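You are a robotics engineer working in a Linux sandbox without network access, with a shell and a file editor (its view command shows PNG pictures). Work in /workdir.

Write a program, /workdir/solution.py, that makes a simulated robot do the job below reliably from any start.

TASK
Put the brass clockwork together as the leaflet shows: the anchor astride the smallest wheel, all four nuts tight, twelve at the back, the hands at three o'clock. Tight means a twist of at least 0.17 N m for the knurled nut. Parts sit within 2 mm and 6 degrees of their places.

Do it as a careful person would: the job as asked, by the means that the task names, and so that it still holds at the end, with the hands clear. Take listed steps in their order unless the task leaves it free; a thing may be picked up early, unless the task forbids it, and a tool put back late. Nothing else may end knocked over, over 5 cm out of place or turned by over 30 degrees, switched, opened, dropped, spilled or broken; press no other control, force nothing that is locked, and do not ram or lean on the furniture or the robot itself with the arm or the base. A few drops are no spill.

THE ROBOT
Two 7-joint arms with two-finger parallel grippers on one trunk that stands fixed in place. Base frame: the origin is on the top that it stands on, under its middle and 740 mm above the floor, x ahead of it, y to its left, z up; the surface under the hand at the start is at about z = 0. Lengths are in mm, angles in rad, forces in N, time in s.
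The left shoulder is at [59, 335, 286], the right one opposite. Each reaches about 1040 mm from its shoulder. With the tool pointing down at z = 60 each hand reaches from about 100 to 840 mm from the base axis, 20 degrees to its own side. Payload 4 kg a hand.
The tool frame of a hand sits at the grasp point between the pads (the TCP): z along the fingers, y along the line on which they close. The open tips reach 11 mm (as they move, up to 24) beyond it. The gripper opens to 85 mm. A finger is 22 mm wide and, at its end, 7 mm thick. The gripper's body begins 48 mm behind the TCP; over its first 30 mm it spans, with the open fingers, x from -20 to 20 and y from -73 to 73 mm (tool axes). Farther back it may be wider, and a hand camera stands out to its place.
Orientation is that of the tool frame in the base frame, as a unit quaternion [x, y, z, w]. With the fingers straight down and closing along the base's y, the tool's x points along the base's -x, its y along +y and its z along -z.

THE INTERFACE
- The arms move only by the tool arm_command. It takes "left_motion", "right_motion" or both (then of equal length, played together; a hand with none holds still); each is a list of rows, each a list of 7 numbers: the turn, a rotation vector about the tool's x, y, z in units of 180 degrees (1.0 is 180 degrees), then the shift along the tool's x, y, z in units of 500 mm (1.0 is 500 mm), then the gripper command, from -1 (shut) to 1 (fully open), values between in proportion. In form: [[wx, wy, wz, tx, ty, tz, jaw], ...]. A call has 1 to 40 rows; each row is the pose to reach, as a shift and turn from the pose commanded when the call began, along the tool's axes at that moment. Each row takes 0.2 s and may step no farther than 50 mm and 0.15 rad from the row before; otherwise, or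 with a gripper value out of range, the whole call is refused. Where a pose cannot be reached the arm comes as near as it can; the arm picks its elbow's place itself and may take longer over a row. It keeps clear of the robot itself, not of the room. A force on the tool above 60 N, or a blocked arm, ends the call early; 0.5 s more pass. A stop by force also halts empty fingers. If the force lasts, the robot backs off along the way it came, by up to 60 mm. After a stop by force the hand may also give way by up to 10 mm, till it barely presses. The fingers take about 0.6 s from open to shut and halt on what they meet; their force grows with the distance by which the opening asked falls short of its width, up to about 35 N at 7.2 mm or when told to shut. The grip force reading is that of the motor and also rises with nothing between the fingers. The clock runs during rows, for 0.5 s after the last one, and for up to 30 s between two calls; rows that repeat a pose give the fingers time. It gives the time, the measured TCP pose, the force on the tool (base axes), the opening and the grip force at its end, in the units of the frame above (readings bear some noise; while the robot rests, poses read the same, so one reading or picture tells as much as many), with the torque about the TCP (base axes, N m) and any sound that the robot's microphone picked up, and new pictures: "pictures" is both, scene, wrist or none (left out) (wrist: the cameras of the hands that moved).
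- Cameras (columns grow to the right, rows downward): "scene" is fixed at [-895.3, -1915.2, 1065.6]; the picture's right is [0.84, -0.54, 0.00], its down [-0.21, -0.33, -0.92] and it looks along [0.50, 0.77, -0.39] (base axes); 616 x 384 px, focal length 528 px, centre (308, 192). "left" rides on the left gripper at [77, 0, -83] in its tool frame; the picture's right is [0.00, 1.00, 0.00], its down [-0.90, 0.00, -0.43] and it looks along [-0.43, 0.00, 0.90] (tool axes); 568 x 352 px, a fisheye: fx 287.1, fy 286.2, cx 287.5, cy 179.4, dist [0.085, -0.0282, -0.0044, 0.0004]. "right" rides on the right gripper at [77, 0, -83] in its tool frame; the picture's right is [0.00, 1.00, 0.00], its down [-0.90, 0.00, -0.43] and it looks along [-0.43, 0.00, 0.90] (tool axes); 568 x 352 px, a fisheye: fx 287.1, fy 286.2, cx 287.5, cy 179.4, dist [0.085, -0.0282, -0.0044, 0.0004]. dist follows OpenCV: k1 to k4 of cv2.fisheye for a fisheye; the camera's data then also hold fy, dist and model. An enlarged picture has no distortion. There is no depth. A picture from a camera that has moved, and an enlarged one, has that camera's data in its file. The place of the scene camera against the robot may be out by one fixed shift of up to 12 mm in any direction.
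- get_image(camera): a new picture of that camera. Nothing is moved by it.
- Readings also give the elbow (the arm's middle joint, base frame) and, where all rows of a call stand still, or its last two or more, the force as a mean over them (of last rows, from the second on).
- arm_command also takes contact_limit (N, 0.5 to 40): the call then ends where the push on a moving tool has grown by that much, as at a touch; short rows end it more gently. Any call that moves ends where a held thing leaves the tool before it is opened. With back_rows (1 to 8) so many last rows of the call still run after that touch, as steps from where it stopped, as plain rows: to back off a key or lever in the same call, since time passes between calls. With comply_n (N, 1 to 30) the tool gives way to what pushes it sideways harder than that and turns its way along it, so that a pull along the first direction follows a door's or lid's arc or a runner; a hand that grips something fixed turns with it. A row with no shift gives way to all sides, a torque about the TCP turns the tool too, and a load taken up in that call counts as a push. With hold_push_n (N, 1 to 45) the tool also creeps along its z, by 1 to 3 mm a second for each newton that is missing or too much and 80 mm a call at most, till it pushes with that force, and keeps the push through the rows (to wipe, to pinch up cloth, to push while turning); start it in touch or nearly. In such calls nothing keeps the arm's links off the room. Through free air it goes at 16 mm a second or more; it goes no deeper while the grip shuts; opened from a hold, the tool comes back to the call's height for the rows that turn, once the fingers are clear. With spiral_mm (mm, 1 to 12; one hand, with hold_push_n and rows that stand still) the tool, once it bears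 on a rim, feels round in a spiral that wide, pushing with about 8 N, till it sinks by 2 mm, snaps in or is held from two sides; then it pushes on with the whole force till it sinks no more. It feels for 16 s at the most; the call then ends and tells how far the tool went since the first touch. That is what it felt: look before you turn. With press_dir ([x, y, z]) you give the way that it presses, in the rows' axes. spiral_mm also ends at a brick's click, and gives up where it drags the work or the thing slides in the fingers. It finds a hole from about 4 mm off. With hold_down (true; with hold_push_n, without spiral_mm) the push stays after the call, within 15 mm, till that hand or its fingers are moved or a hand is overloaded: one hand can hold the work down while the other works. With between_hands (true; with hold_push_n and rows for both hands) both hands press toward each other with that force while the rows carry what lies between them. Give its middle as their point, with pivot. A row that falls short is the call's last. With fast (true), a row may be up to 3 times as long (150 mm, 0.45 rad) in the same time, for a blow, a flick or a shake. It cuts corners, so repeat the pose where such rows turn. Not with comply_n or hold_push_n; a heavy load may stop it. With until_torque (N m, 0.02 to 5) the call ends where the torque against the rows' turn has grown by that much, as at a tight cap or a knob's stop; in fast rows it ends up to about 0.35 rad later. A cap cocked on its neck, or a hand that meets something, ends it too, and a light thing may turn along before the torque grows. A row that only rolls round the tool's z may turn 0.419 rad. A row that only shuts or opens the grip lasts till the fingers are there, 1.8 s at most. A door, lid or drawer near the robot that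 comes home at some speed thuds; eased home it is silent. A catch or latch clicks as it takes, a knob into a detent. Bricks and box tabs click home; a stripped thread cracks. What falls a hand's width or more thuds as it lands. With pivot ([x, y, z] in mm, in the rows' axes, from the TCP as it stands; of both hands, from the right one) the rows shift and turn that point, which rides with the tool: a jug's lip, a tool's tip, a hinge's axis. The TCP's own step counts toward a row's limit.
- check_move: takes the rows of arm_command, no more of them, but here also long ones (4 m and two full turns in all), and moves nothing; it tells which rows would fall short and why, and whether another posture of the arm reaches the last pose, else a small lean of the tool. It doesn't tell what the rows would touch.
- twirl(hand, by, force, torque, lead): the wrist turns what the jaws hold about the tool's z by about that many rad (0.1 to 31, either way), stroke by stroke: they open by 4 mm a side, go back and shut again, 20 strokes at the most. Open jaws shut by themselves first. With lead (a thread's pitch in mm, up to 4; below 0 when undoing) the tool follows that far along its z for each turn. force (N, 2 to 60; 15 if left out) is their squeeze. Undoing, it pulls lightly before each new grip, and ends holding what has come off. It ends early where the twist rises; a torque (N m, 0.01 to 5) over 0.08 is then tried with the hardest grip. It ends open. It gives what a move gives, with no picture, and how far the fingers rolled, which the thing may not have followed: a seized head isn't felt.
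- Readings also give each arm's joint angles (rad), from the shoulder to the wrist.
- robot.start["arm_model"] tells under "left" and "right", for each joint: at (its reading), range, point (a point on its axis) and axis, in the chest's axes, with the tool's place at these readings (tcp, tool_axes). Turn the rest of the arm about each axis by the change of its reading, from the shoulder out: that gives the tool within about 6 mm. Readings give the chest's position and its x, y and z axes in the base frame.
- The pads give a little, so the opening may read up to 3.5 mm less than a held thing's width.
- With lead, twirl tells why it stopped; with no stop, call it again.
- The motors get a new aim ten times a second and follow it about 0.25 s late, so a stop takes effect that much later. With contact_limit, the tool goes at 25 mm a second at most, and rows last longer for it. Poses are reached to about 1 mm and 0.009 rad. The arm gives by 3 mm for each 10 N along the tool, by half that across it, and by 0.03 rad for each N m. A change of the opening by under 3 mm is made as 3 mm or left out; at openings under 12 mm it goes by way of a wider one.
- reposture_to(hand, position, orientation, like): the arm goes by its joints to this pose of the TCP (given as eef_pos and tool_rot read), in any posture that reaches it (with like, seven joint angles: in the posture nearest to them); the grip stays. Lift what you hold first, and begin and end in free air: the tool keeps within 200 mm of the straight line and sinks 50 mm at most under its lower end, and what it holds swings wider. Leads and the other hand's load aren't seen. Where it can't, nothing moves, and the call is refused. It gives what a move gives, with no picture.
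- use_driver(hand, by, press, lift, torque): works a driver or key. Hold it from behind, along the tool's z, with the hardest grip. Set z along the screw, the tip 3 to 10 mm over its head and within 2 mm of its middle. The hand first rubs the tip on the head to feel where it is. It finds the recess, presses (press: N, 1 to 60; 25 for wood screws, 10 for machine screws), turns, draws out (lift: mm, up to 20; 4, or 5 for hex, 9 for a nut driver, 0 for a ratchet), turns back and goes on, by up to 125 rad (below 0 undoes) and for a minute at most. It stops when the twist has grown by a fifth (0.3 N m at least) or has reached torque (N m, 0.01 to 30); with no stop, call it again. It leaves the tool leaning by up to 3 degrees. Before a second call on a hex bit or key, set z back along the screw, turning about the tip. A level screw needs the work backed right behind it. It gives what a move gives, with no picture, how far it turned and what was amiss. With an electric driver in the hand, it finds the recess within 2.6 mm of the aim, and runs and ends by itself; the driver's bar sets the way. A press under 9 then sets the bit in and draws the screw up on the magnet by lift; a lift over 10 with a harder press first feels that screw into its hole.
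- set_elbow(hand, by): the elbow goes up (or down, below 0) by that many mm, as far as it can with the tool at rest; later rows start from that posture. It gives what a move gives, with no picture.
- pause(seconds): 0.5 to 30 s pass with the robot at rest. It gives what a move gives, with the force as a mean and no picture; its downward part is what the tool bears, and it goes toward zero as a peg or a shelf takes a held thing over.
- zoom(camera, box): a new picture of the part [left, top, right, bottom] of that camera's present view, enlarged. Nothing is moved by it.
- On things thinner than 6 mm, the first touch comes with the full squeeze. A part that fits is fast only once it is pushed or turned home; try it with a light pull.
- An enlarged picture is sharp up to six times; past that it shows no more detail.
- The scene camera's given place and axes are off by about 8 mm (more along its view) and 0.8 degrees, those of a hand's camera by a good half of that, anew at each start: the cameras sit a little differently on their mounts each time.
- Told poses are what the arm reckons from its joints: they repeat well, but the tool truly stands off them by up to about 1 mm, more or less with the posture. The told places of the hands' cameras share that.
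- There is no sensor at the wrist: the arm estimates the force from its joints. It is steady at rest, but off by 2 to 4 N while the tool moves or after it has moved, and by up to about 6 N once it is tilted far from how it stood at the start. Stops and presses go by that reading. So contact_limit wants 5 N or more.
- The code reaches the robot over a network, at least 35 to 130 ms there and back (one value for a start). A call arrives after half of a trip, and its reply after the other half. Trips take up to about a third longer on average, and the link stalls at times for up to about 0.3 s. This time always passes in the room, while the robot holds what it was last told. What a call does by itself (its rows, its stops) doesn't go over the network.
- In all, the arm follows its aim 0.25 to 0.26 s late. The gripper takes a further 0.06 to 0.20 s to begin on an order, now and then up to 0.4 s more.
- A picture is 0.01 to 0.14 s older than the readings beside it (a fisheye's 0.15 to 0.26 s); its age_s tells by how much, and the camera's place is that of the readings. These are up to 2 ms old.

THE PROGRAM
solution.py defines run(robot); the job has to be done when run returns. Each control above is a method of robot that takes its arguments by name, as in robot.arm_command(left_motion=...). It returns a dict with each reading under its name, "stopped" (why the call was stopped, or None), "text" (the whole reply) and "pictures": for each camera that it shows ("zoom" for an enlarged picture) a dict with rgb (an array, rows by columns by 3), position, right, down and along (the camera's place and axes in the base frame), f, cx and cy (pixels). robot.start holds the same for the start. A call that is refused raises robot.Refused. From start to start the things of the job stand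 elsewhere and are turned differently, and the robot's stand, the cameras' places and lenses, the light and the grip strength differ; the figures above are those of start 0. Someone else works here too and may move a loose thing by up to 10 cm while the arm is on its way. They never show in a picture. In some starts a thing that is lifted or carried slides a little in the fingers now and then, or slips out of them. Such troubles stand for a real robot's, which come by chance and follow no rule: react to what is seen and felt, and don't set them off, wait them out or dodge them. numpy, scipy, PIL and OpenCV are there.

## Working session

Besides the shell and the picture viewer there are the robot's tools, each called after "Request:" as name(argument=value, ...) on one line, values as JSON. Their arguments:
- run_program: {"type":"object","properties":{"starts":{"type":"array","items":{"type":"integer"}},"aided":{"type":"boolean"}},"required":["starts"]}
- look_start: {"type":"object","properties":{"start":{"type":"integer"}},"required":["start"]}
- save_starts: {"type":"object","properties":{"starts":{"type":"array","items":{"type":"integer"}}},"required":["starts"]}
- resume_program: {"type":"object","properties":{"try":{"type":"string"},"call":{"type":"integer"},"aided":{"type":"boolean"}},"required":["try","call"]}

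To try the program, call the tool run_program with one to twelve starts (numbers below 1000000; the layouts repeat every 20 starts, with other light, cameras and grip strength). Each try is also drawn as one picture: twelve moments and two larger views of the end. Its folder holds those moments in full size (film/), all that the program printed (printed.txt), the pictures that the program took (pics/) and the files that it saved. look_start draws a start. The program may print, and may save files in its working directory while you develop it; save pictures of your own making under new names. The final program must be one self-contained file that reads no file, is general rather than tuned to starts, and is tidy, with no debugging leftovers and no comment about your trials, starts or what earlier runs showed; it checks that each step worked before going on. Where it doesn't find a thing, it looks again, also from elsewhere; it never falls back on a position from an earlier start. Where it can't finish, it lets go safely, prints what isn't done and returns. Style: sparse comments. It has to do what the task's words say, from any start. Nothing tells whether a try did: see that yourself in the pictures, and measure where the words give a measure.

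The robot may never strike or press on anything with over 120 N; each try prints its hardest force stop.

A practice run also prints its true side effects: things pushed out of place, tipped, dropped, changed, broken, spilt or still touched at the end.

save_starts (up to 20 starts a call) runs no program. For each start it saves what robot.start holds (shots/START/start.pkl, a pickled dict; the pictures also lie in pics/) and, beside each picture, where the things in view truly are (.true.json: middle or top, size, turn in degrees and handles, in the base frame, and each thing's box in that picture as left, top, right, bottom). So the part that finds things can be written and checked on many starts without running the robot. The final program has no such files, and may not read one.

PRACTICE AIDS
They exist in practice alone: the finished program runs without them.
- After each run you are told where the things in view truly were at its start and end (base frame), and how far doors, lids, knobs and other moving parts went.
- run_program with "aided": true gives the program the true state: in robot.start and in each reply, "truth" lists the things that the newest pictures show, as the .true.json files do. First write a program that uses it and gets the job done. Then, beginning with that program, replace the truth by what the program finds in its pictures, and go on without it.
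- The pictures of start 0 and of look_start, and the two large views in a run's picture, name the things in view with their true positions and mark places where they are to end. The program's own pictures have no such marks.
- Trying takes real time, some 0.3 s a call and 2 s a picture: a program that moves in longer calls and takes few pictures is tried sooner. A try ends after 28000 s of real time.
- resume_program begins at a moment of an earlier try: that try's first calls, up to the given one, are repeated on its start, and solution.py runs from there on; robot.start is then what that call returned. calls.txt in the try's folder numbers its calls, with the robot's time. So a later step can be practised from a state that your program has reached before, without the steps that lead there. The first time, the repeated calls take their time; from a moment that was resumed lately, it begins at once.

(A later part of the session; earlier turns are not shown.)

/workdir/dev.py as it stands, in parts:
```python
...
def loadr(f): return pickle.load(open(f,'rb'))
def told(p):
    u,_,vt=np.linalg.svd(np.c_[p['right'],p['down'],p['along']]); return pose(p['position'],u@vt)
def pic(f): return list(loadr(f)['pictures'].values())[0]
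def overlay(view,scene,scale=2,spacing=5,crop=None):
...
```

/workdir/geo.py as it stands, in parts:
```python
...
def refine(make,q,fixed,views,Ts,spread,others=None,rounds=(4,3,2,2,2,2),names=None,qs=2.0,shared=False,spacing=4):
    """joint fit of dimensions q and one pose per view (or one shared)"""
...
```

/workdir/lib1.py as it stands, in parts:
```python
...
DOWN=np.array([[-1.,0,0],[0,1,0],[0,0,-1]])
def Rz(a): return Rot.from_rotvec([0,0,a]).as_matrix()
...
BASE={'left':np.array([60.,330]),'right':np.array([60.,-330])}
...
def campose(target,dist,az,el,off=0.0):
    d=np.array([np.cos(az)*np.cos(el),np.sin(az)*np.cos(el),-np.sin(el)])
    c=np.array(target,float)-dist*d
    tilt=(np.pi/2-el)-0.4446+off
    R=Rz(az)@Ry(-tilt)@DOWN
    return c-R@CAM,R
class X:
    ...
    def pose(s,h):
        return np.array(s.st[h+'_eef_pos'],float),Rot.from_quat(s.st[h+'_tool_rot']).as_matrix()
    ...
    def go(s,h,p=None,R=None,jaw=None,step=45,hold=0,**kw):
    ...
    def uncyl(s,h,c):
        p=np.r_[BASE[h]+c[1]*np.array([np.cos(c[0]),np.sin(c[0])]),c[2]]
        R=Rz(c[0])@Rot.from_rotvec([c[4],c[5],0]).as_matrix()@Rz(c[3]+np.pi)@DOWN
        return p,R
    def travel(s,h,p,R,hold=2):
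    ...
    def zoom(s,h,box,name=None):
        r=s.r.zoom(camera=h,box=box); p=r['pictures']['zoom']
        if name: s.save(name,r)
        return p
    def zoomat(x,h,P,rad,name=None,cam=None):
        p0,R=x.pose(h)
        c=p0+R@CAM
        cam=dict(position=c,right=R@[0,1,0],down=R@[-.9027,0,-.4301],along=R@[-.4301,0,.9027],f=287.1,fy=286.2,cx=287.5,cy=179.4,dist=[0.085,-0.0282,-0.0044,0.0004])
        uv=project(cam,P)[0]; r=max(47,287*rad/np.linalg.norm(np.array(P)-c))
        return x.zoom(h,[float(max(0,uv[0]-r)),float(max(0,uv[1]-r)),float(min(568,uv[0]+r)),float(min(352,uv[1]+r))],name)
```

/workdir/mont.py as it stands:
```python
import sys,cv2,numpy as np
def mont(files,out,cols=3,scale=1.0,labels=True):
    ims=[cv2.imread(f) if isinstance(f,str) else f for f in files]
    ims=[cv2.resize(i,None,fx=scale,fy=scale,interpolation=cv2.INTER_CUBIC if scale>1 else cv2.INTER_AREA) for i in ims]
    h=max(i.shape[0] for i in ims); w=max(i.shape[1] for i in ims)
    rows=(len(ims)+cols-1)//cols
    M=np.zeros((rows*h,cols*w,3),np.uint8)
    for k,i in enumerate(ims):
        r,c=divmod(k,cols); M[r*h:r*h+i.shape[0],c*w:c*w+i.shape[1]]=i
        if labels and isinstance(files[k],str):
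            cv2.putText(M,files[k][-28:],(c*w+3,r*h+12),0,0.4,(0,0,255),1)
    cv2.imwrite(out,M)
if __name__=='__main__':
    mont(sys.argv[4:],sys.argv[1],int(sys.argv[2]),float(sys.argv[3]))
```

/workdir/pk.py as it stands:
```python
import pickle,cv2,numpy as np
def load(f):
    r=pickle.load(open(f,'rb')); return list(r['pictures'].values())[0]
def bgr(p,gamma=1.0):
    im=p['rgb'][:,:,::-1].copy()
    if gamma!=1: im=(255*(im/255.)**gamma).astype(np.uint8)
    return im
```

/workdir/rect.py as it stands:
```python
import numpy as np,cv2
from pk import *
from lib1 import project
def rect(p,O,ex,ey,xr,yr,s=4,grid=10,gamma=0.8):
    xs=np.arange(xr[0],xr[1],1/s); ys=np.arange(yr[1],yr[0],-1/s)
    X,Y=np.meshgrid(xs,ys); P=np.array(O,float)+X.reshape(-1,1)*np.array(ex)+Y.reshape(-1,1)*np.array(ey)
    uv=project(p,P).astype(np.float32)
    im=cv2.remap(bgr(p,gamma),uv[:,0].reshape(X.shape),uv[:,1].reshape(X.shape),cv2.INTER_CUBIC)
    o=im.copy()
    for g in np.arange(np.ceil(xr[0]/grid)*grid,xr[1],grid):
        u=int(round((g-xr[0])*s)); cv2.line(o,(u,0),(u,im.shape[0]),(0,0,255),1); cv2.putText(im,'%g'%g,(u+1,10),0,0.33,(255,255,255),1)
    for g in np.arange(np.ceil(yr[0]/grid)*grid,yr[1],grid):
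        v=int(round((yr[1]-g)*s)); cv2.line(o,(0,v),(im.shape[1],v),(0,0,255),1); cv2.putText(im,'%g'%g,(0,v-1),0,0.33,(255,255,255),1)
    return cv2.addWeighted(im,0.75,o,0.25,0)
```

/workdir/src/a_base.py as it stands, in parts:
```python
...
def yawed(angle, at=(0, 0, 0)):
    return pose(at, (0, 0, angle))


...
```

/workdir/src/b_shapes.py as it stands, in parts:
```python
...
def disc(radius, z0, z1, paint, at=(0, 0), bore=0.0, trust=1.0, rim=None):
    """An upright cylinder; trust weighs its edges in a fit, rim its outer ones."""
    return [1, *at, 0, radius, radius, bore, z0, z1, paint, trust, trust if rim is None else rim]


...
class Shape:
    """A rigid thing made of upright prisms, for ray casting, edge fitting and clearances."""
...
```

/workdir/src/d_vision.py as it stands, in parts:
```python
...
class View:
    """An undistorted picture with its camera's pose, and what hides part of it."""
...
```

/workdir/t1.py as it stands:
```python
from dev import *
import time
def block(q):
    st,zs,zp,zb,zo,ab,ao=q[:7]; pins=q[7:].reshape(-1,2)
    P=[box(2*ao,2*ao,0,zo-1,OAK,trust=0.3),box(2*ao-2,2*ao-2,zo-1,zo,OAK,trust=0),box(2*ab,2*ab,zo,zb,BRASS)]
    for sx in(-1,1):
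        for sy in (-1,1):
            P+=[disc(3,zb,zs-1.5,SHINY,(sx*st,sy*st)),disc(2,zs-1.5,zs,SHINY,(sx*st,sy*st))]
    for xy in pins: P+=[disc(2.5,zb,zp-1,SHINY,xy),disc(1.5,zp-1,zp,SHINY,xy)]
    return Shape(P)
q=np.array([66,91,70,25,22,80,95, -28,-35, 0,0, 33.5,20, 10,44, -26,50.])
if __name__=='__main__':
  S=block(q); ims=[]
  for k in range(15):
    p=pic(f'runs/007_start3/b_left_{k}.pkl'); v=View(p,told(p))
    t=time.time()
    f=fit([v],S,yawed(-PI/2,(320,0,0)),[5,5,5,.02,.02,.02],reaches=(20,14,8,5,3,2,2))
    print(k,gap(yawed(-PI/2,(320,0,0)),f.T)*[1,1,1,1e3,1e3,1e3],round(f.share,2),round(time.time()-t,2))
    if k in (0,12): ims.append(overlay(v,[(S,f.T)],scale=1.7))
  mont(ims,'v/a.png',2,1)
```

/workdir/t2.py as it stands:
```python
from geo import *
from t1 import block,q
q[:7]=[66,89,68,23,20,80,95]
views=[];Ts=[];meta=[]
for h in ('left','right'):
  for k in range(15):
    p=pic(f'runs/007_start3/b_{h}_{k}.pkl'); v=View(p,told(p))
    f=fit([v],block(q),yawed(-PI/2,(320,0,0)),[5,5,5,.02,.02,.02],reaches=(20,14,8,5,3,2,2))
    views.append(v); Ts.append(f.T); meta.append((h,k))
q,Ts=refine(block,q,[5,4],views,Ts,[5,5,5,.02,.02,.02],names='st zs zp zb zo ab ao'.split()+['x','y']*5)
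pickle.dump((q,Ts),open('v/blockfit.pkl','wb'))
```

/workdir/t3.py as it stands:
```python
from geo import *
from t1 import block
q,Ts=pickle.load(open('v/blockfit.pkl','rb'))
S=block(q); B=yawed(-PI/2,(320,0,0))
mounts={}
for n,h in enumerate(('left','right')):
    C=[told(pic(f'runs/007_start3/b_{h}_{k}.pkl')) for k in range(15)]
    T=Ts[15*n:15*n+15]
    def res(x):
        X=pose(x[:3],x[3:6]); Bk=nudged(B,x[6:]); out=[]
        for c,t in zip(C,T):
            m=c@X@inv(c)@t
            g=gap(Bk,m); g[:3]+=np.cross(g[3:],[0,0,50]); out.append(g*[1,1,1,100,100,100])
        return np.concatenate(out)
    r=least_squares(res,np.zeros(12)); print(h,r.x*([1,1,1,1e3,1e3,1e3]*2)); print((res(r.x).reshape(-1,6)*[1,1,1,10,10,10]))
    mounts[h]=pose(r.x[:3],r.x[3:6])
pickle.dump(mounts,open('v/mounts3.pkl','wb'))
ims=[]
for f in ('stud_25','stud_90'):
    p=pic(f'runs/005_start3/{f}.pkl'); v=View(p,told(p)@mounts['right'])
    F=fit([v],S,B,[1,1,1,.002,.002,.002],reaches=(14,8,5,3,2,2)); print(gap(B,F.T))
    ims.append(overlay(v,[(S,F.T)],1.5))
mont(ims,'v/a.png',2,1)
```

View /workdir/v/a.png

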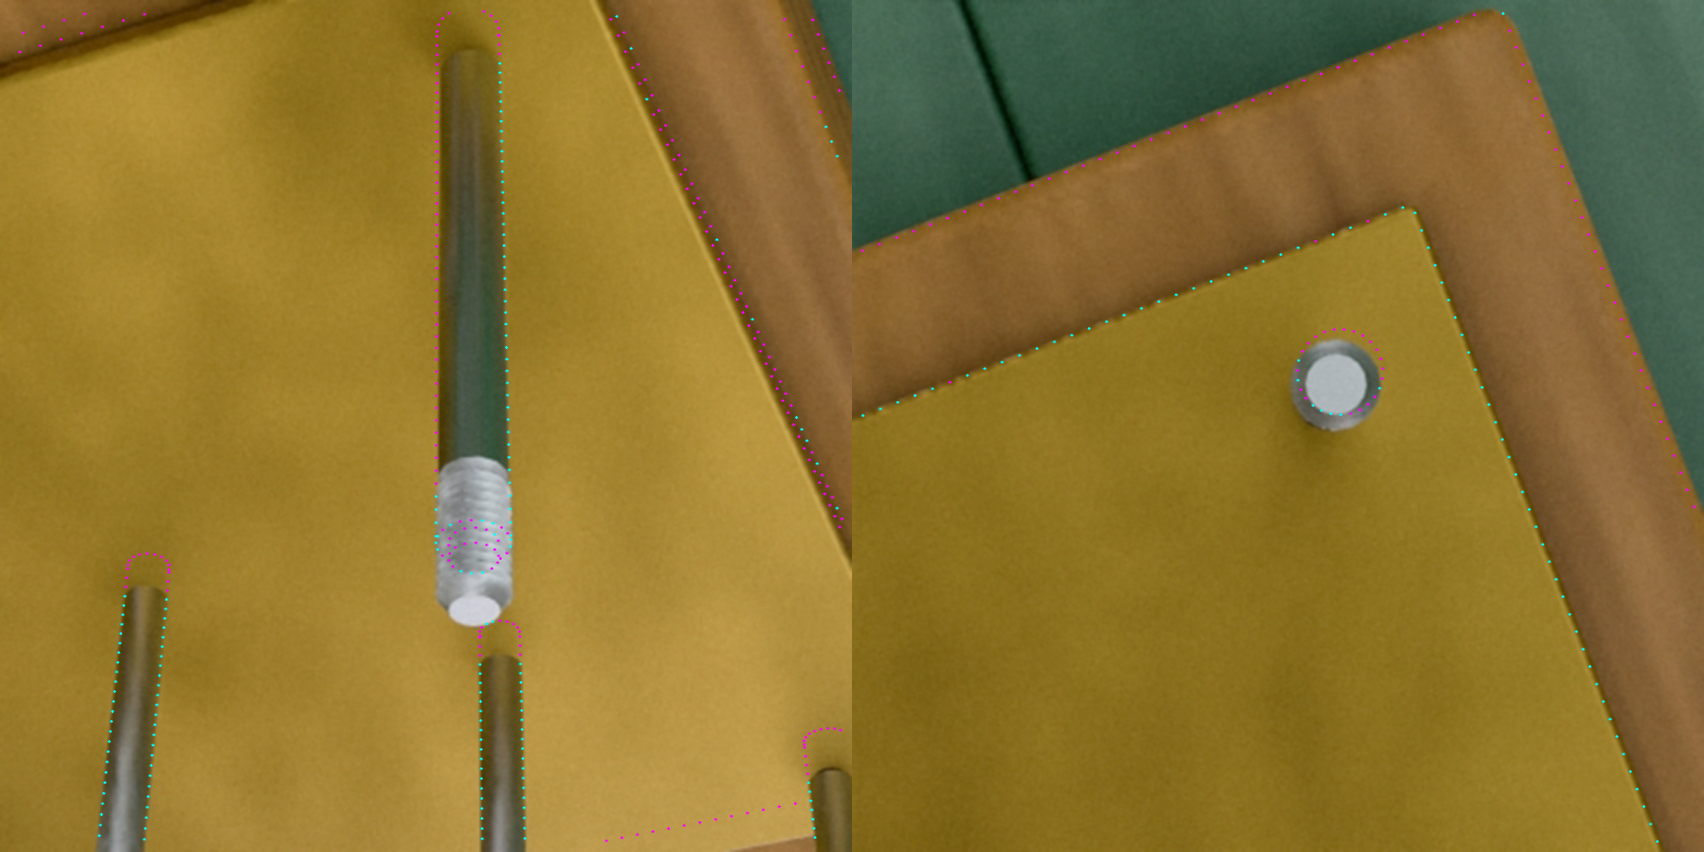

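```bash
cd /workdir; sed -i 's/q\[:7\]=\[66,89,68,23,20,80,95\]/q[:]=[66.6,91,73.5,28,25,80,95,-28.2,-34.9,0,0,33.3,20,9.4,43.9,-26.4,50.2]/' t2.py; python3 t2.py; python3 t3.py | grep -E "left|right"; cat > t4.py <<'E'
from geo import *
from rect import rect
mounts=pickle.load(open('v/mounts3.pkl','rb'))
def getp(f,h):
    p=dict(pic(f'runs/005_start3/{f}.pkl')); C=told(p)@mounts[h]
    p['position'],p['right'],p['down'],p['along']=C[:3,3],C[:3,0],C[:3,1],C[:3,2]; p['cx']-=.5;p['cy']-=.5
    return p
def getv(f,h):
    p=pic(f'runs/005_start3/{f}.pkl'); return View(p,told(p)@mounts[h])
if __name__=='__main__':
  ims=[]
  for f,h,c,z0 in (('great_35','left',(348,183),8),('centre_35','left',(512,250),0),('third_40','left',(159,65),0),('escape_35','left',(247,242),8),('anchor_45','left',(187,417),0),('pillar_35','right',(459,-80),0),('post_30','right',(477,-214),9),('stud_25','right',(253.4,-66.6),45)):
    p=getp(f,h); ex=p['right']*-1; ex[2]=0; ex/=norm(ex)
    ims.append(rect(p,[*c,z0],ex,[0,0,1],(-28,28),(-10,62),8,5))
  mont(ims,'v/a.png',4,1)
E
python3 t4.py
```

```text
median abs px 0.27
st=66.62(0.01) zs=91.02(0.07) zp=73.47(0.07) zb=27.85(0.07) zo=25.00(0.00) ab=80.00(0.00) ao=95.04(0.03) x=-28.21(0.03) y=-34.87(0.03) x=0.03(0.03) y=0.03(0.03) x=33.29(0.03) y=19.98(0.03) x=9.41(0.03) y=43.89(0.03) x=-26.40(0.03) y=50.26(0.03)
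left [ 0.    1.52 -2.03 -5.41 14.27  7.38 -0.42 -0.57 -0.34  0.35 -0.11 -0.26]
right [-1.36  1.02 -4.01  2.52 -8.55  2.22 -0.43 -0.13  0.13  0.    2.75 -2.28]
```

View /workdir/v/a.png

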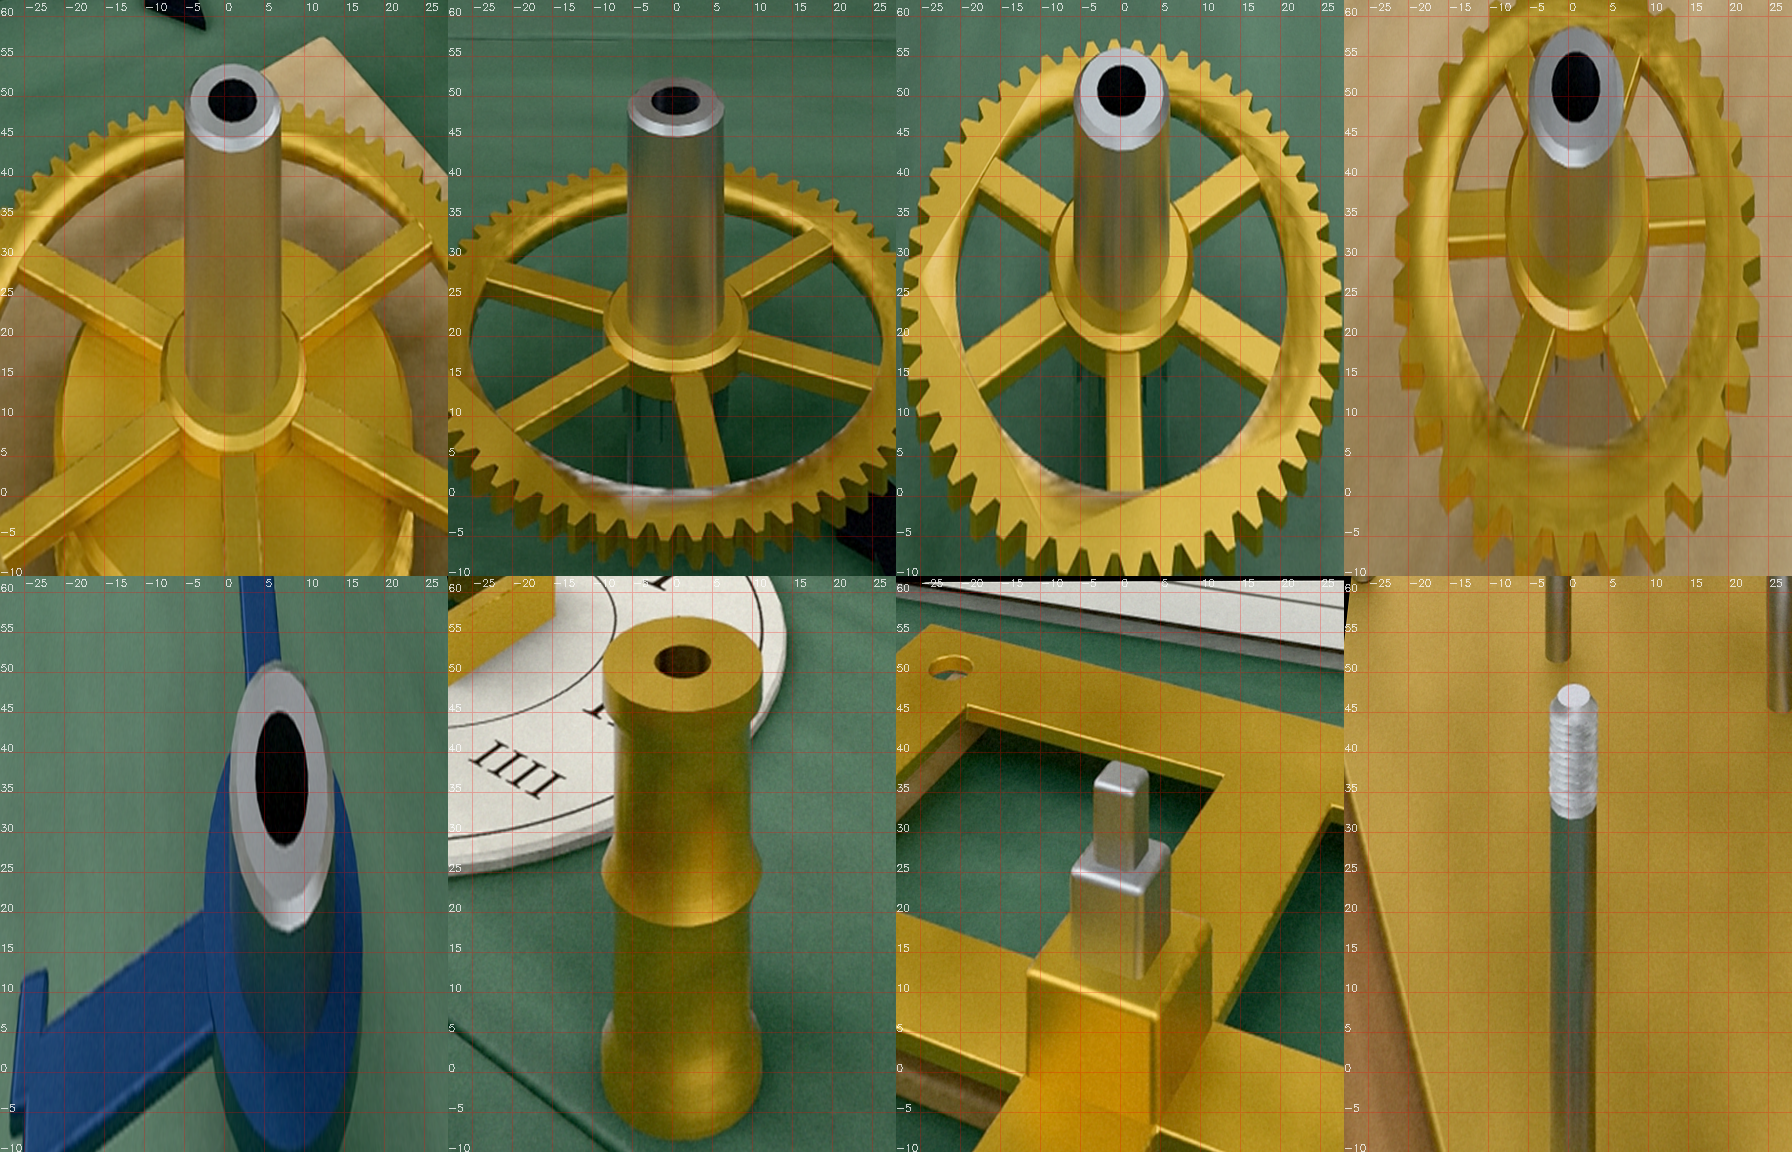

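```bash
cd /workdir; cat > t5.py <<'E'
from t4 import *
def tube(bore=3.05): return [disc(6,0,49,SHINY,bore=bore),disc(5,49,50,SHINY,bore=bore)]
def wheel(R,drum=False):
    def make(q):
        rin,z0,z1,hr,h0,h1,sw,s0,s1,bore,dr,dz=q
        P=tube(bore)+[disc(R-1.1,z0,z1,BRASS,bore=rin,rim=0.05),disc(hr,h0,h1-.8,BRASS),disc(hr-.8,h1-.8,h1,BRASS)]
        P+=[box(2*rin+2,sw,s0,s1,BRASS,turn=k*PI/3) for k in range(3)]
        if drum: P+=[disc(dr,1,dz,BRASS)]
        return Shape(P)
    return make
names='rin z0 z1 hr h0 h1 sw s0 s1 bore dr dz'.split()
ims=[]
for n,els,c,yaw,R,rin,z in (('great',(35,90),(348,183,8),-85,37.5,31.1,10.5),('centre',(35,90),(512,250,0),129,31.5,25,17),('third',(40,90),(159,65,0),35,26.5,20,24),('escape',(35,90),(247,242,8),-85,22,15.6,31)):
    V=[getv(f'{n}_{e}','left') for e in els]; mk=wheel(R,n=='great')
    best=None
    for dz in (-2,-1,0,1,2):
      for dy in (0,30):
        q=np.array([rin,z+dz,z+dz+3,9,z+dz-2,z+dz+5,4,z+dz+.2,z+dz+2.8,3.05,22,8])
        F=fit(V,mk(q),yawed(np.radians(yaw+dy),c),[2,2,1,.005,.005,.05],reaches=(14,8,5,3,2,2))
        if best is None or F.share>best[0].share: best=(F,q,dy)
    F,q,dy=best; print(n,F.share,dy,F.T[:3,3])
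    q,Ts=refine(mk,q,[],V,[F.T]*2,[.3,.3,.3,.003,.003,.003],names=names,rounds=(6,5,4,3,2,2))
    for v,T in zip(V,Ts): ims.append(overlay(v,[(mk(q),T)],.85))
mont(ims,'v/a.png',4,1)
E
python3 t5.py
```

```text
great 0.4176104303562424 0 [347.52 182.6    8.88]
median abs px 0.32
rin=31.55(0.03) z0=13.78(0.08) z1=16.56(0.07) hr=9.02(0.04) h0=13.36(0.17) h1=17.67(0.10) sw=3.56(0.02) s0=13.79(0.07) s1=16.53(0.06) bore=3.03(0.01) dr=22.44(0.03) dz=8.18(0.15)
centre 0.5504295985296985 0 [511.22 249.67   1.6 ]
median abs px 0.21
rin=25.86(0.03) z0=18.30(0.08) z1=21.86(0.07) hr=9.07(0.02) h0=16.42(0.31) h1=22.58(0.07) sw=4.00(0.02) s0=18.96(0.07) s1=21.16(0.06) bore=3.02(0.01) dr=22.00(2.00) dz=8.00(2.00)
third 0.5027893336970606 0 [158.55  65.58   1.51]
median abs px 0.2
rin=20.39(0.02) z0=28.54(0.07) z1=28.67(0.05) hr=9.02(0.02) h0=25.63(0.07) h1=29.88(0.07) sw=3.94(0.01) s0=26.25(0.06) s1=28.45(0.05) bore=3.03(0.01) dr=22.00(2.00) dz=8.00(2.00)
escape 0.49829107631121056 0 [246.56 241.63   9.35]
median abs px 0.23
rin=15.94(0.02) z0=32.14(0.08) z1=34.77(0.07) hr=9.02(0.02) h0=31.72(0.09) h1=36.01(0.07) sw=3.96(0.02) s0=32.37(0.07) s1=34.63(0.06) bore=3.03(0.01) dr=22.00(2.00) dz=8.00(2.00)
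```

View /workdir/v/a.png

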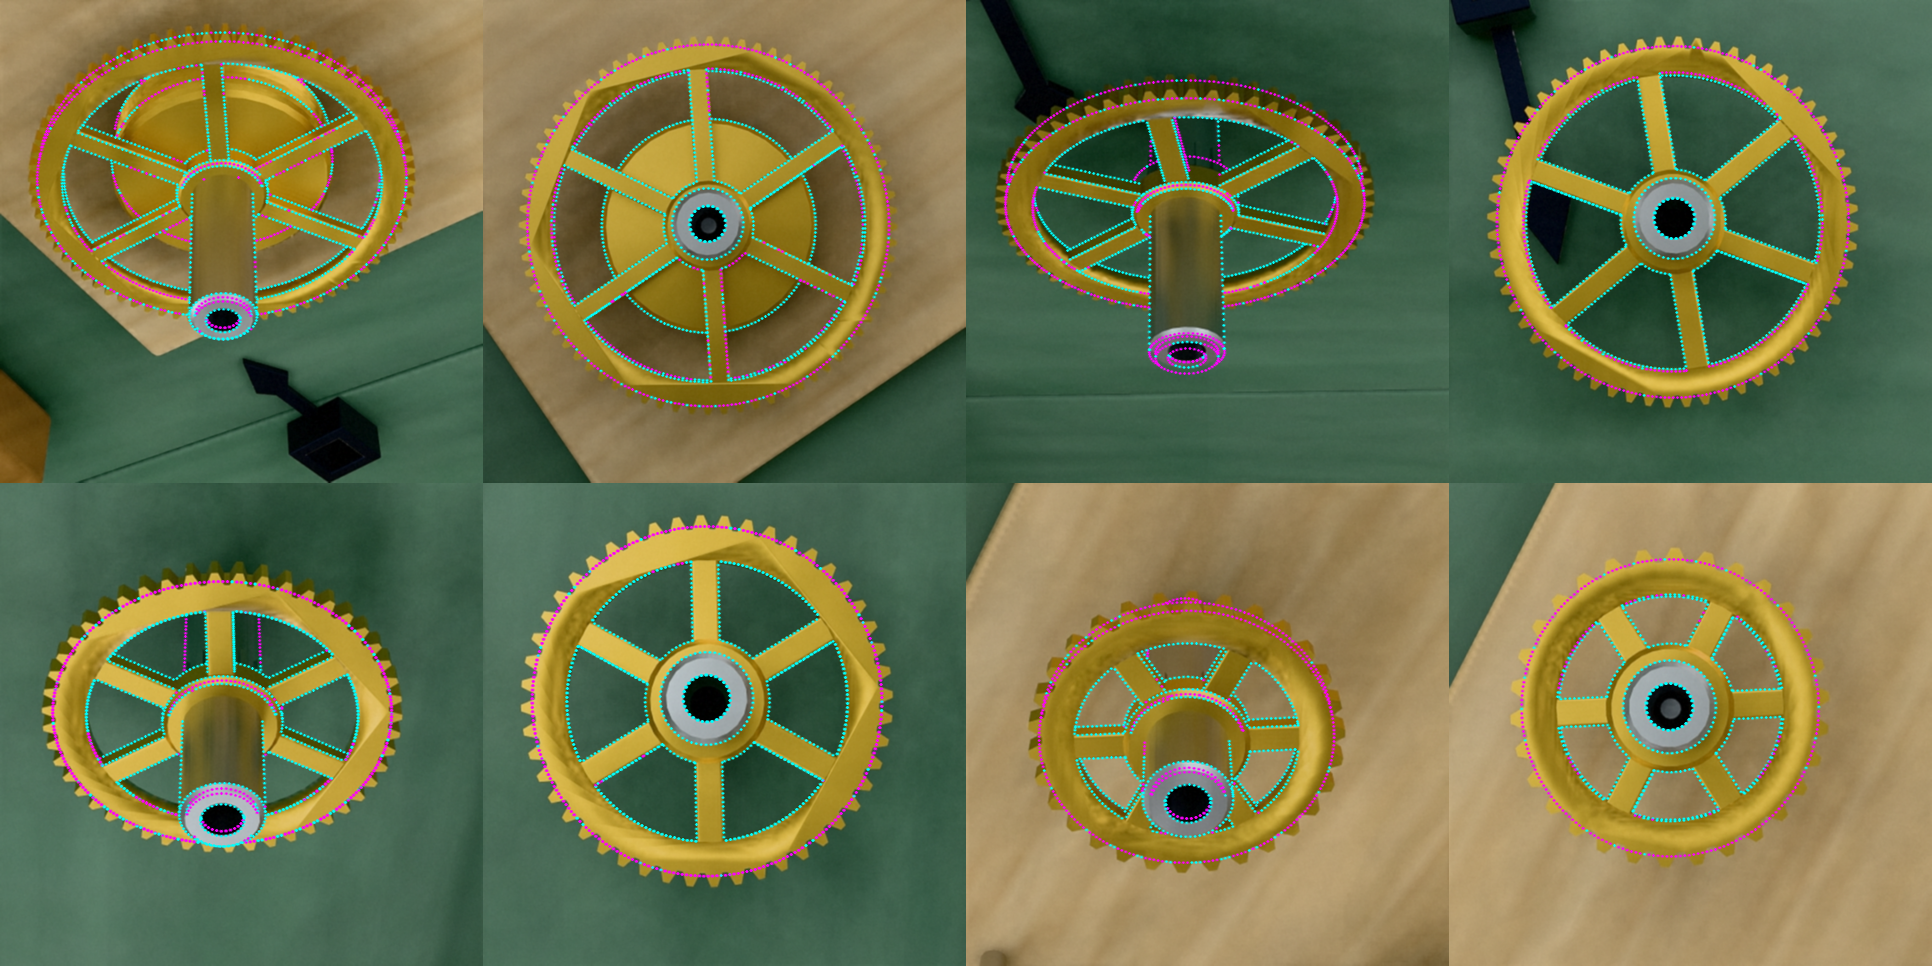

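```bash
cd /workdir; cat lib1.py > solution.py; cat >> solution.py <<'E'
def run(robot):
    x=X(robot)
    np.set_printoptions(precision=2,suppress=True,linewidth=200)
    def views(h,name,P,rad,spec):
        d0=np.array(P[:2])-BASE[h]
        for k,(el,psi,d) in enumerate(spec):
            az=np.arctan2(d0[1],d0[0])+np.radians(psi)+np.pi
            p,R=campose(P,d,az,np.radians(el))
            x.travel(h,p,R,hold=3)
            e=np.linalg.norm(x.pose(h)[0]-p)
            if e>5: print(name,k,'short',e)
            x.zoomat(h,P,rad,f'{name}_{k}')
    x.travel('right',*x.uncyl('right',[-0.6,300,350,0,0,0]))
    S=[(40,-100,220),(55,-60,200),(50,0,210),(55,60,200),(40,100,220),(80,130,200)]
    views('left','great',[348,183,33],45,S)
    views('left','centre',[512,250,25],40,S)
    views('left','hour',[442,154,5],35,S)
    views('left','minute',[490,221,5],40,S)
    S2=[(40,-50,220),(55,-30,200),(45,0,220),(55,30,200),(40,50,220),(75,60,200)]
    views('left','escape',[247,242,33],35,S2)
    views('left','third',[159,65,25],35,S2)
    views('left','anchor',[187,417,25],35,[(40,-30,220),(55,-15,200),(35,0,220),(55,15,200),(40,30,220)])
    views('left','dial',[503,11,5],70,[(45,-120,220),(60,-90,200),(70,0,210),(60,90,200),(45,120,220)])
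    views('left','tray',[290,250,5],160,[(60,-30,350),(80,0,330),(60,30,350)])
    x.travel('left',*x.uncyl('left',[0.6,300,350,0,0,0]))
    S=[(40,-130,230),(55,-90,210),(70,0,210),(55,90,210),(40,130,230)]
    views('right','plate',[477,-214,20],110,S)
    views('right','post',[477,-214,30],30,S)
    views('right','pillar',[459,-80,26],32,S)
    views('right','nut',[348,-129,6],20,S)
    views('right','stud',[386.6,-66.6,75],25,S)
    views('right','pin',[340,-33.3,60],25,S)
    # gripper from the side
    x.travel('right',*campose([420,-30,170],380,np.pi*1.25,np.radians(85)))
    z=np.array([0.6,-0.8,0]); 
    for name,ex in (('gy',np.array([0,0,1.])),('gx',np.cross([0,0,1.],z))):
        R=np.c_[ex,np.cross(z,ex),z]
        x.travel('left',[440,0,190],R)
        print(x.pose('left'))
        for w in ((85,60,40,28,20,12,0) if name=='gy' else (85,20)):
            r=x.go('left',jaw=w/42.5-1,hold=5); print(w,r['left_grip_width'],r['left_finger_force'])
            x.zoomat('right',np.array([440,0,190])-z*50,130,f'{name}_{w}')
            if name=='gy': x.zoom('left',[164,110,404,350],f'own_{w}')
E
```

```text
(no output)
```

Request:
run_program(starts=[3])

```text
start 3: the program ran to its end; ended at 310 s after 200 calls; force stops 0; side effects: none; picture: runs/008_start3/film.png
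truly, at the start (base frame, mm): movement block middle [320.0, 0.0, 46.0], turned -90.0 degrees; great wheel middle [348.0, 183.0, 33.0], turned -85.0 degrees; centre wheel middle [512.0, 250.0, 25.0], turned 129.0 degrees; third wheel middle [159.0, 65.0, 25.0], turned 35.0 degrees; escape wheel middle [247.0, 242.0, 33.0], turned -85.0 degrees; anchor middle [187.0, 417.0, 25.0], turned 113.0 degrees; pillar middle [221.0, -157.0, 26.0], turned -142.0 degrees; pillar middle [166.0, -50.0, 26.0], turned 8.0 degrees; pillar middle [459.0, -80.0, 26.0], turned 168.0 degrees; pillar middle [285.0, -284.0, 26.0], turned 44.0 degrees; front plate middle [477.0, -214.0, 27.0], turned -98.0 degrees; clock face middle [503.0, 11.0, 7.0], turned -88.0 degrees; hour hand middle [442.0, 154.0, 5.0], turned 102.0 degrees; minute hand middle [490.0, 221.0, 5.0], turned -77.0 degrees; knurled nut middle [348.0, -129.0, 6.0], turned 99.0 degrees; knurled nut middle [287.0, -160.0, 6.0], turned 139.0 degrees
truly, at the end (base frame, mm): movement block middle [320.0, 0.0, 46.0], turned -90.0 degrees; great wheel middle [348.0, 183.0, 33.0], turned -85.0 degrees; centre wheel middle [512.0, 250.0, 25.0], turned 129.0 degrees; third wheel middle [159.0, 65.0, 25.0], turned 35.0 degrees; escape wheel middle [247.0, 242.0, 33.0], turned -85.0 degrees; anchor middle [187.0, 417.0, 25.0], turned 113.0 degrees; pillar middle [221.0, -157.0, 26.0], turned -142.0 degrees; pillar middle [166.0, -50.0, 26.0], turned 8.0 degrees; pillar middle [459.0, -80.0, 26.0], turned 168.0 degrees; pillar middle [285.0, -284.0, 26.0], turned 44.0 degrees; front plate middle [477.0, -214.0, 27.0], turned -98.0 degrees; clock face middle [503.0, 11.0, 7.0], turned -88.0 degrees; hour hand middle [442.0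, 154.0, 5.0], turned 102.0 degrees; minute hand middle [490.0, 221.0, 5.0], turned -77.0 degrees; knurled nut middle [348.0, -129.0, 6.0], turned 99.0 degrees; knurled nut middle [287.0, -160.0, 6.0], turned 139.0 degrees
(array([476. , 242.6, 252.9]), array([[ 0.56, -0.36,  0.75],
       [-0.16, -0.93, -0.34],
       [ 0.82,  0.07, -0.57]]))
85 85.2 0.0
60 60.3 0.2
40 40.5 0.1
28 28.5 0.0
20 20.4 0.0
12 12.3 0.0
0 0.0 20.5
(array([477.4, 237.9, 252.8]), array([[ 0.56, -0.36,  0.75],
       [-0.13, -0.93, -0.35],
       [ 0.82,  0.1 , -0.57]]))
85 85.2 0.0
20 19.5 0.1
```

```bash
cd /workdir; tail -32 runs/008_start3/calls.txt | head -8; python3 -c "
from pk import *
from mont import mont
D='runs/008_start3/'
mont([bgr(load(D+f+'.pkl'),0.6) for f in ('gy_85','own_85','own_28','own_12','own_0','tray_0','tray_1','tray_2')],'v/a.png',4,0.7)
"
```

```text
169 278.2 s arm_command
170 278.3 s zoom
171 280.6 s arm_command
172 280.7 s zoom
173 285.0 s arm_command
174 289.6 s arm_command
175 291.4 s arm_command
176 291.4 s zoom
```

View /workdir/v/a.png

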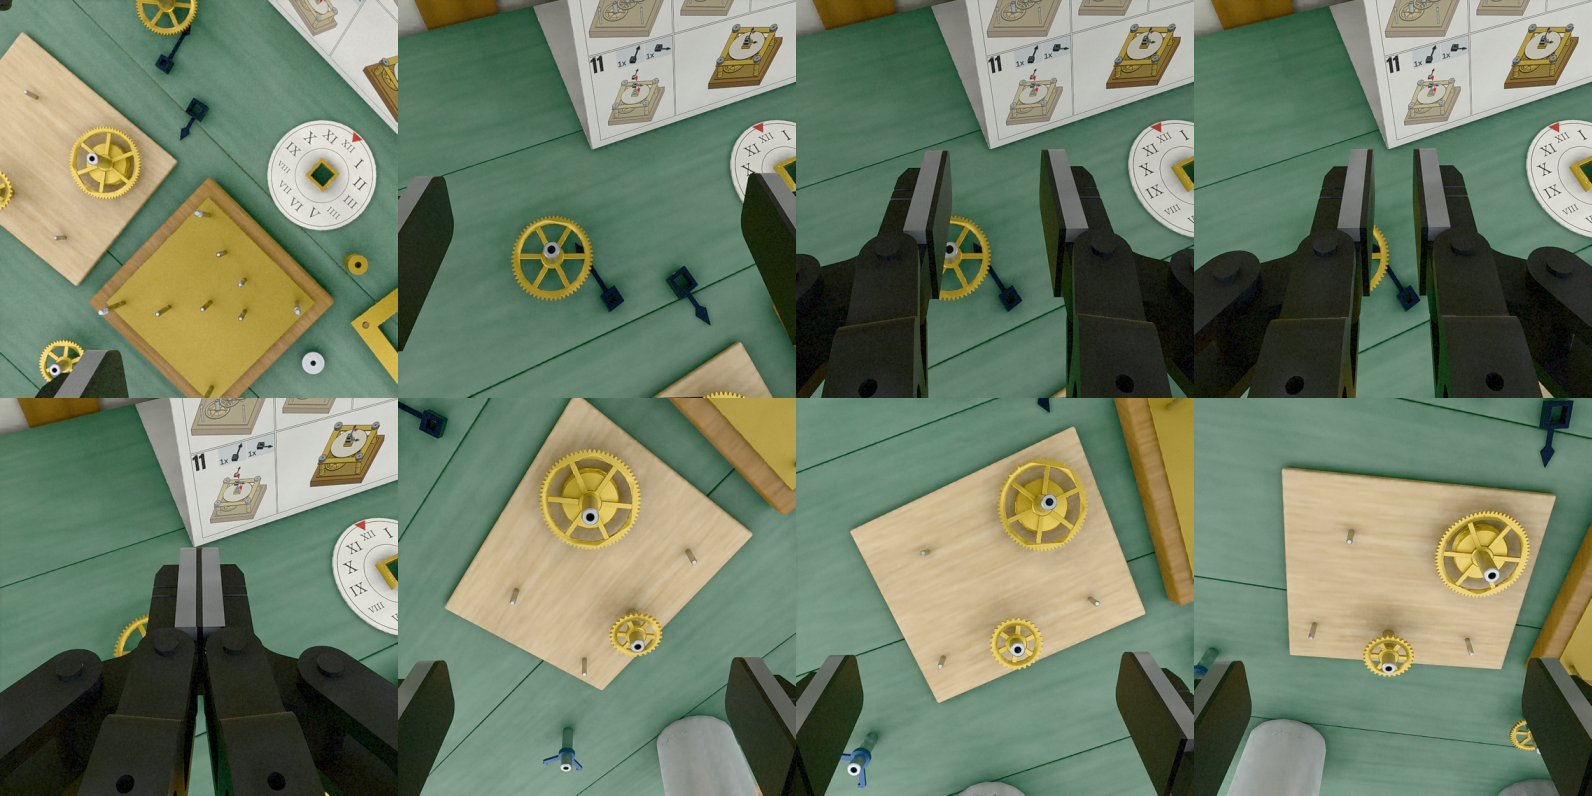

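```bash
cd /workdir; cat lib1.py > solution.py; cat >> solution.py <<'E'
def run(robot):
    x=X(robot)
    np.set_printoptions(precision=2,suppress=True,linewidth=200)
    x.travel('left',*x.uncyl('left',[0.3,400,330,0,0,0]))
    x.travel('right',*campose([450,200,350],430,np.pi/2,np.radians(8)))
    print(x.pose('right')[0])
    for name,yaw in (('gy',-np.pi/2),('gx',0)):
        R=Rz(yaw+np.pi)@DOWN
        x.travel('left',[450,200,290],R)
        print(x.pose('left')[0])
        for w in ((85,60,40,28,20,12,0) if name=='gy' else (85,20)):
            r=x.go('left',jaw=w/42.5-1,hold=5); print(w,r['left_grip_width'],r['left_finger_force'])
            x.zoomat('right',np.array([450,200,360]),130,f'{name}_{w}')
    x.zoom('right',[0,0,568,352],'wide0')
    x.travel('left',*x.uncyl('left',[0.5,400,330,0,0,0]))
    x.travel('right',*campose([700,0,100],450,np.pi/2-0.5,np.radians(25)))
    x.zoom('right',[60,0,508,352],'leaf')
    x.travel('right',*campose([50,0,150],500,np.pi-0.5,np.radians(25)))
    x.zoom('right',[40,0,528,352],'pole')
E
```

```text
(no output)
```

Request:
run_program(starts=[3])

```text
start 3: the program ran to its end; ended at 50 s after 30 calls; force stops 0; side effects: none; picture: runs/009_start3/film.png
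truly, at the start (base frame, mm): movement block middle [320.0, 0.0, 46.0], turned -90.0 degrees; great wheel middle [348.0, 183.0, 33.0], turned -85.0 degrees; centre wheel middle [512.0, 250.0, 25.0], turned 129.0 degrees; third wheel middle [159.0, 65.0, 25.0], turned 35.0 degrees; escape wheel middle [247.0, 242.0, 33.0], turned -85.0 degrees; anchor middle [187.0, 417.0, 25.0], turned 113.0 degrees; pillar middle [221.0, -157.0, 26.0], turned -142.0 degrees; pillar middle [166.0, -50.0, 26.0], turned 8.0 degrees; pillar middle [459.0, -80.0, 26.0], turned 168.0 degrees; pillar middle [285.0, -284.0, 26.0], turned 44.0 degrees; front plate middle [477.0, -214.0, 27.0], turned -98.0 degrees; clock face middle [503.0, 11.0, 7.0], turned -88.0 degrees; hour hand middle [442.0, 154.0, 5.0], turned 102.0 degrees; minute hand middle [490.0, 221.0, 5.0], turned -77.0 degrees; knurled nut middle [348.0, -129.0, 6.0], turned 99.0 degrees; knurled nut middle [287.0, -160.0, 6.0], turned 139.0 degrees
truly, at the end (base frame, mm): movement block middle [320.0, 0.0, 46.0], turned -90.0 degrees; great wheel middle [348.0, 183.0, 33.0], turned -85.0 degrees; centre wheel middle [512.0, 250.0, 25.0], turned 129.0 degrees; third wheel middle [159.0, 65.0, 25.0], turned 35.0 degrees; escape wheel middle [247.0, 242.0, 33.0], turned -85.0 degrees; anchor middle [187.0, 417.0, 25.0], turned 113.0 degrees; pillar middle [221.0, -157.0, 26.0], turned -142.0 degrees; pillar middle [166.0, -50.0, 26.0], turned 8.0 degrees; pillar middle [459.0, -80.0, 26.0], turned 168.0 degrees; pillar middle [285.0, -284.0, 26.0], turned 44.0 degrees; front plate middle [477.0, -214.0, 27.0], turned -98.0 degrees; clock face middle [503.0, 11.0, 7.0], turned -88.0 degrees; hour hand middle [442.0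, 154.0, 5.0], turned 102.0 degrees; minute hand middle [490.0, 221.0, 5.0], turned -77.0 degrees; knurled nut middle [348.0, -129.0, 6.0], turned 99.0 degrees; knurled nut middle [287.0, -160.0, 6.0], turned 139.0 degrees
[ 450.3 -113.9  427.9]
[450.3 199.5 289.1]
85 85.2 0.1
60 60.3 0.0
40 40.5 0.1
28 28.5 0.1
20 20.4 0.0
12 12.3 0.0
0 0.0 20.1
[450.3 200.1 291. ]
85 85.2 0.1
20 19.5 0.0
```

```bash
cd /workdir; cat > t6.py <<'E'
from t4 import *
D='runs/009_start3/'
def gp(f):
    r=loadr(D+f+'.pkl'); p=dict(r['pictures']['zoom']); C=told(p)@mounts['right']
    p['position'],p['right'],p['down'],p['along']=C[:3,3],C[:3,0],C[:3,1],C[:3,2]; p['cx']-=.5;p['cy']-=.5
    s=r['state']; return p,np.array(s['left_eef_pos']),Rotation.from_quat(s['left_tool_rot']).as_matrix()
ims=[]
for f in ('gy_85','gy_28','gy_12','gx_20'):
    p,o,R=gp(f)
    if f[1]=='y': ims.append(rect(p,o+R[:,0]*11,R[:,1],-R[:,2],(-80,80),(-35,170),3,10,0.55))
    else: ims.append(rect(p,o-R[:,1]*10*np.sign(R[1,1]),R[:,0],-R[:,2],(-55,115),(-35,170),3,10,0.55))
ims+=[cv2.rotate(bgr_,cv2.ROTATE_180) for bgr_ in [cv2.resize(pic(D+f+'.pkl')['rgb'][:,:,::-1],(500,500)) for f in ('wide0','leaf','pole')]]
mont(ims,'v/a.png',4,0.95)
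E
python3 t6.py
```

```text
(no output)
```

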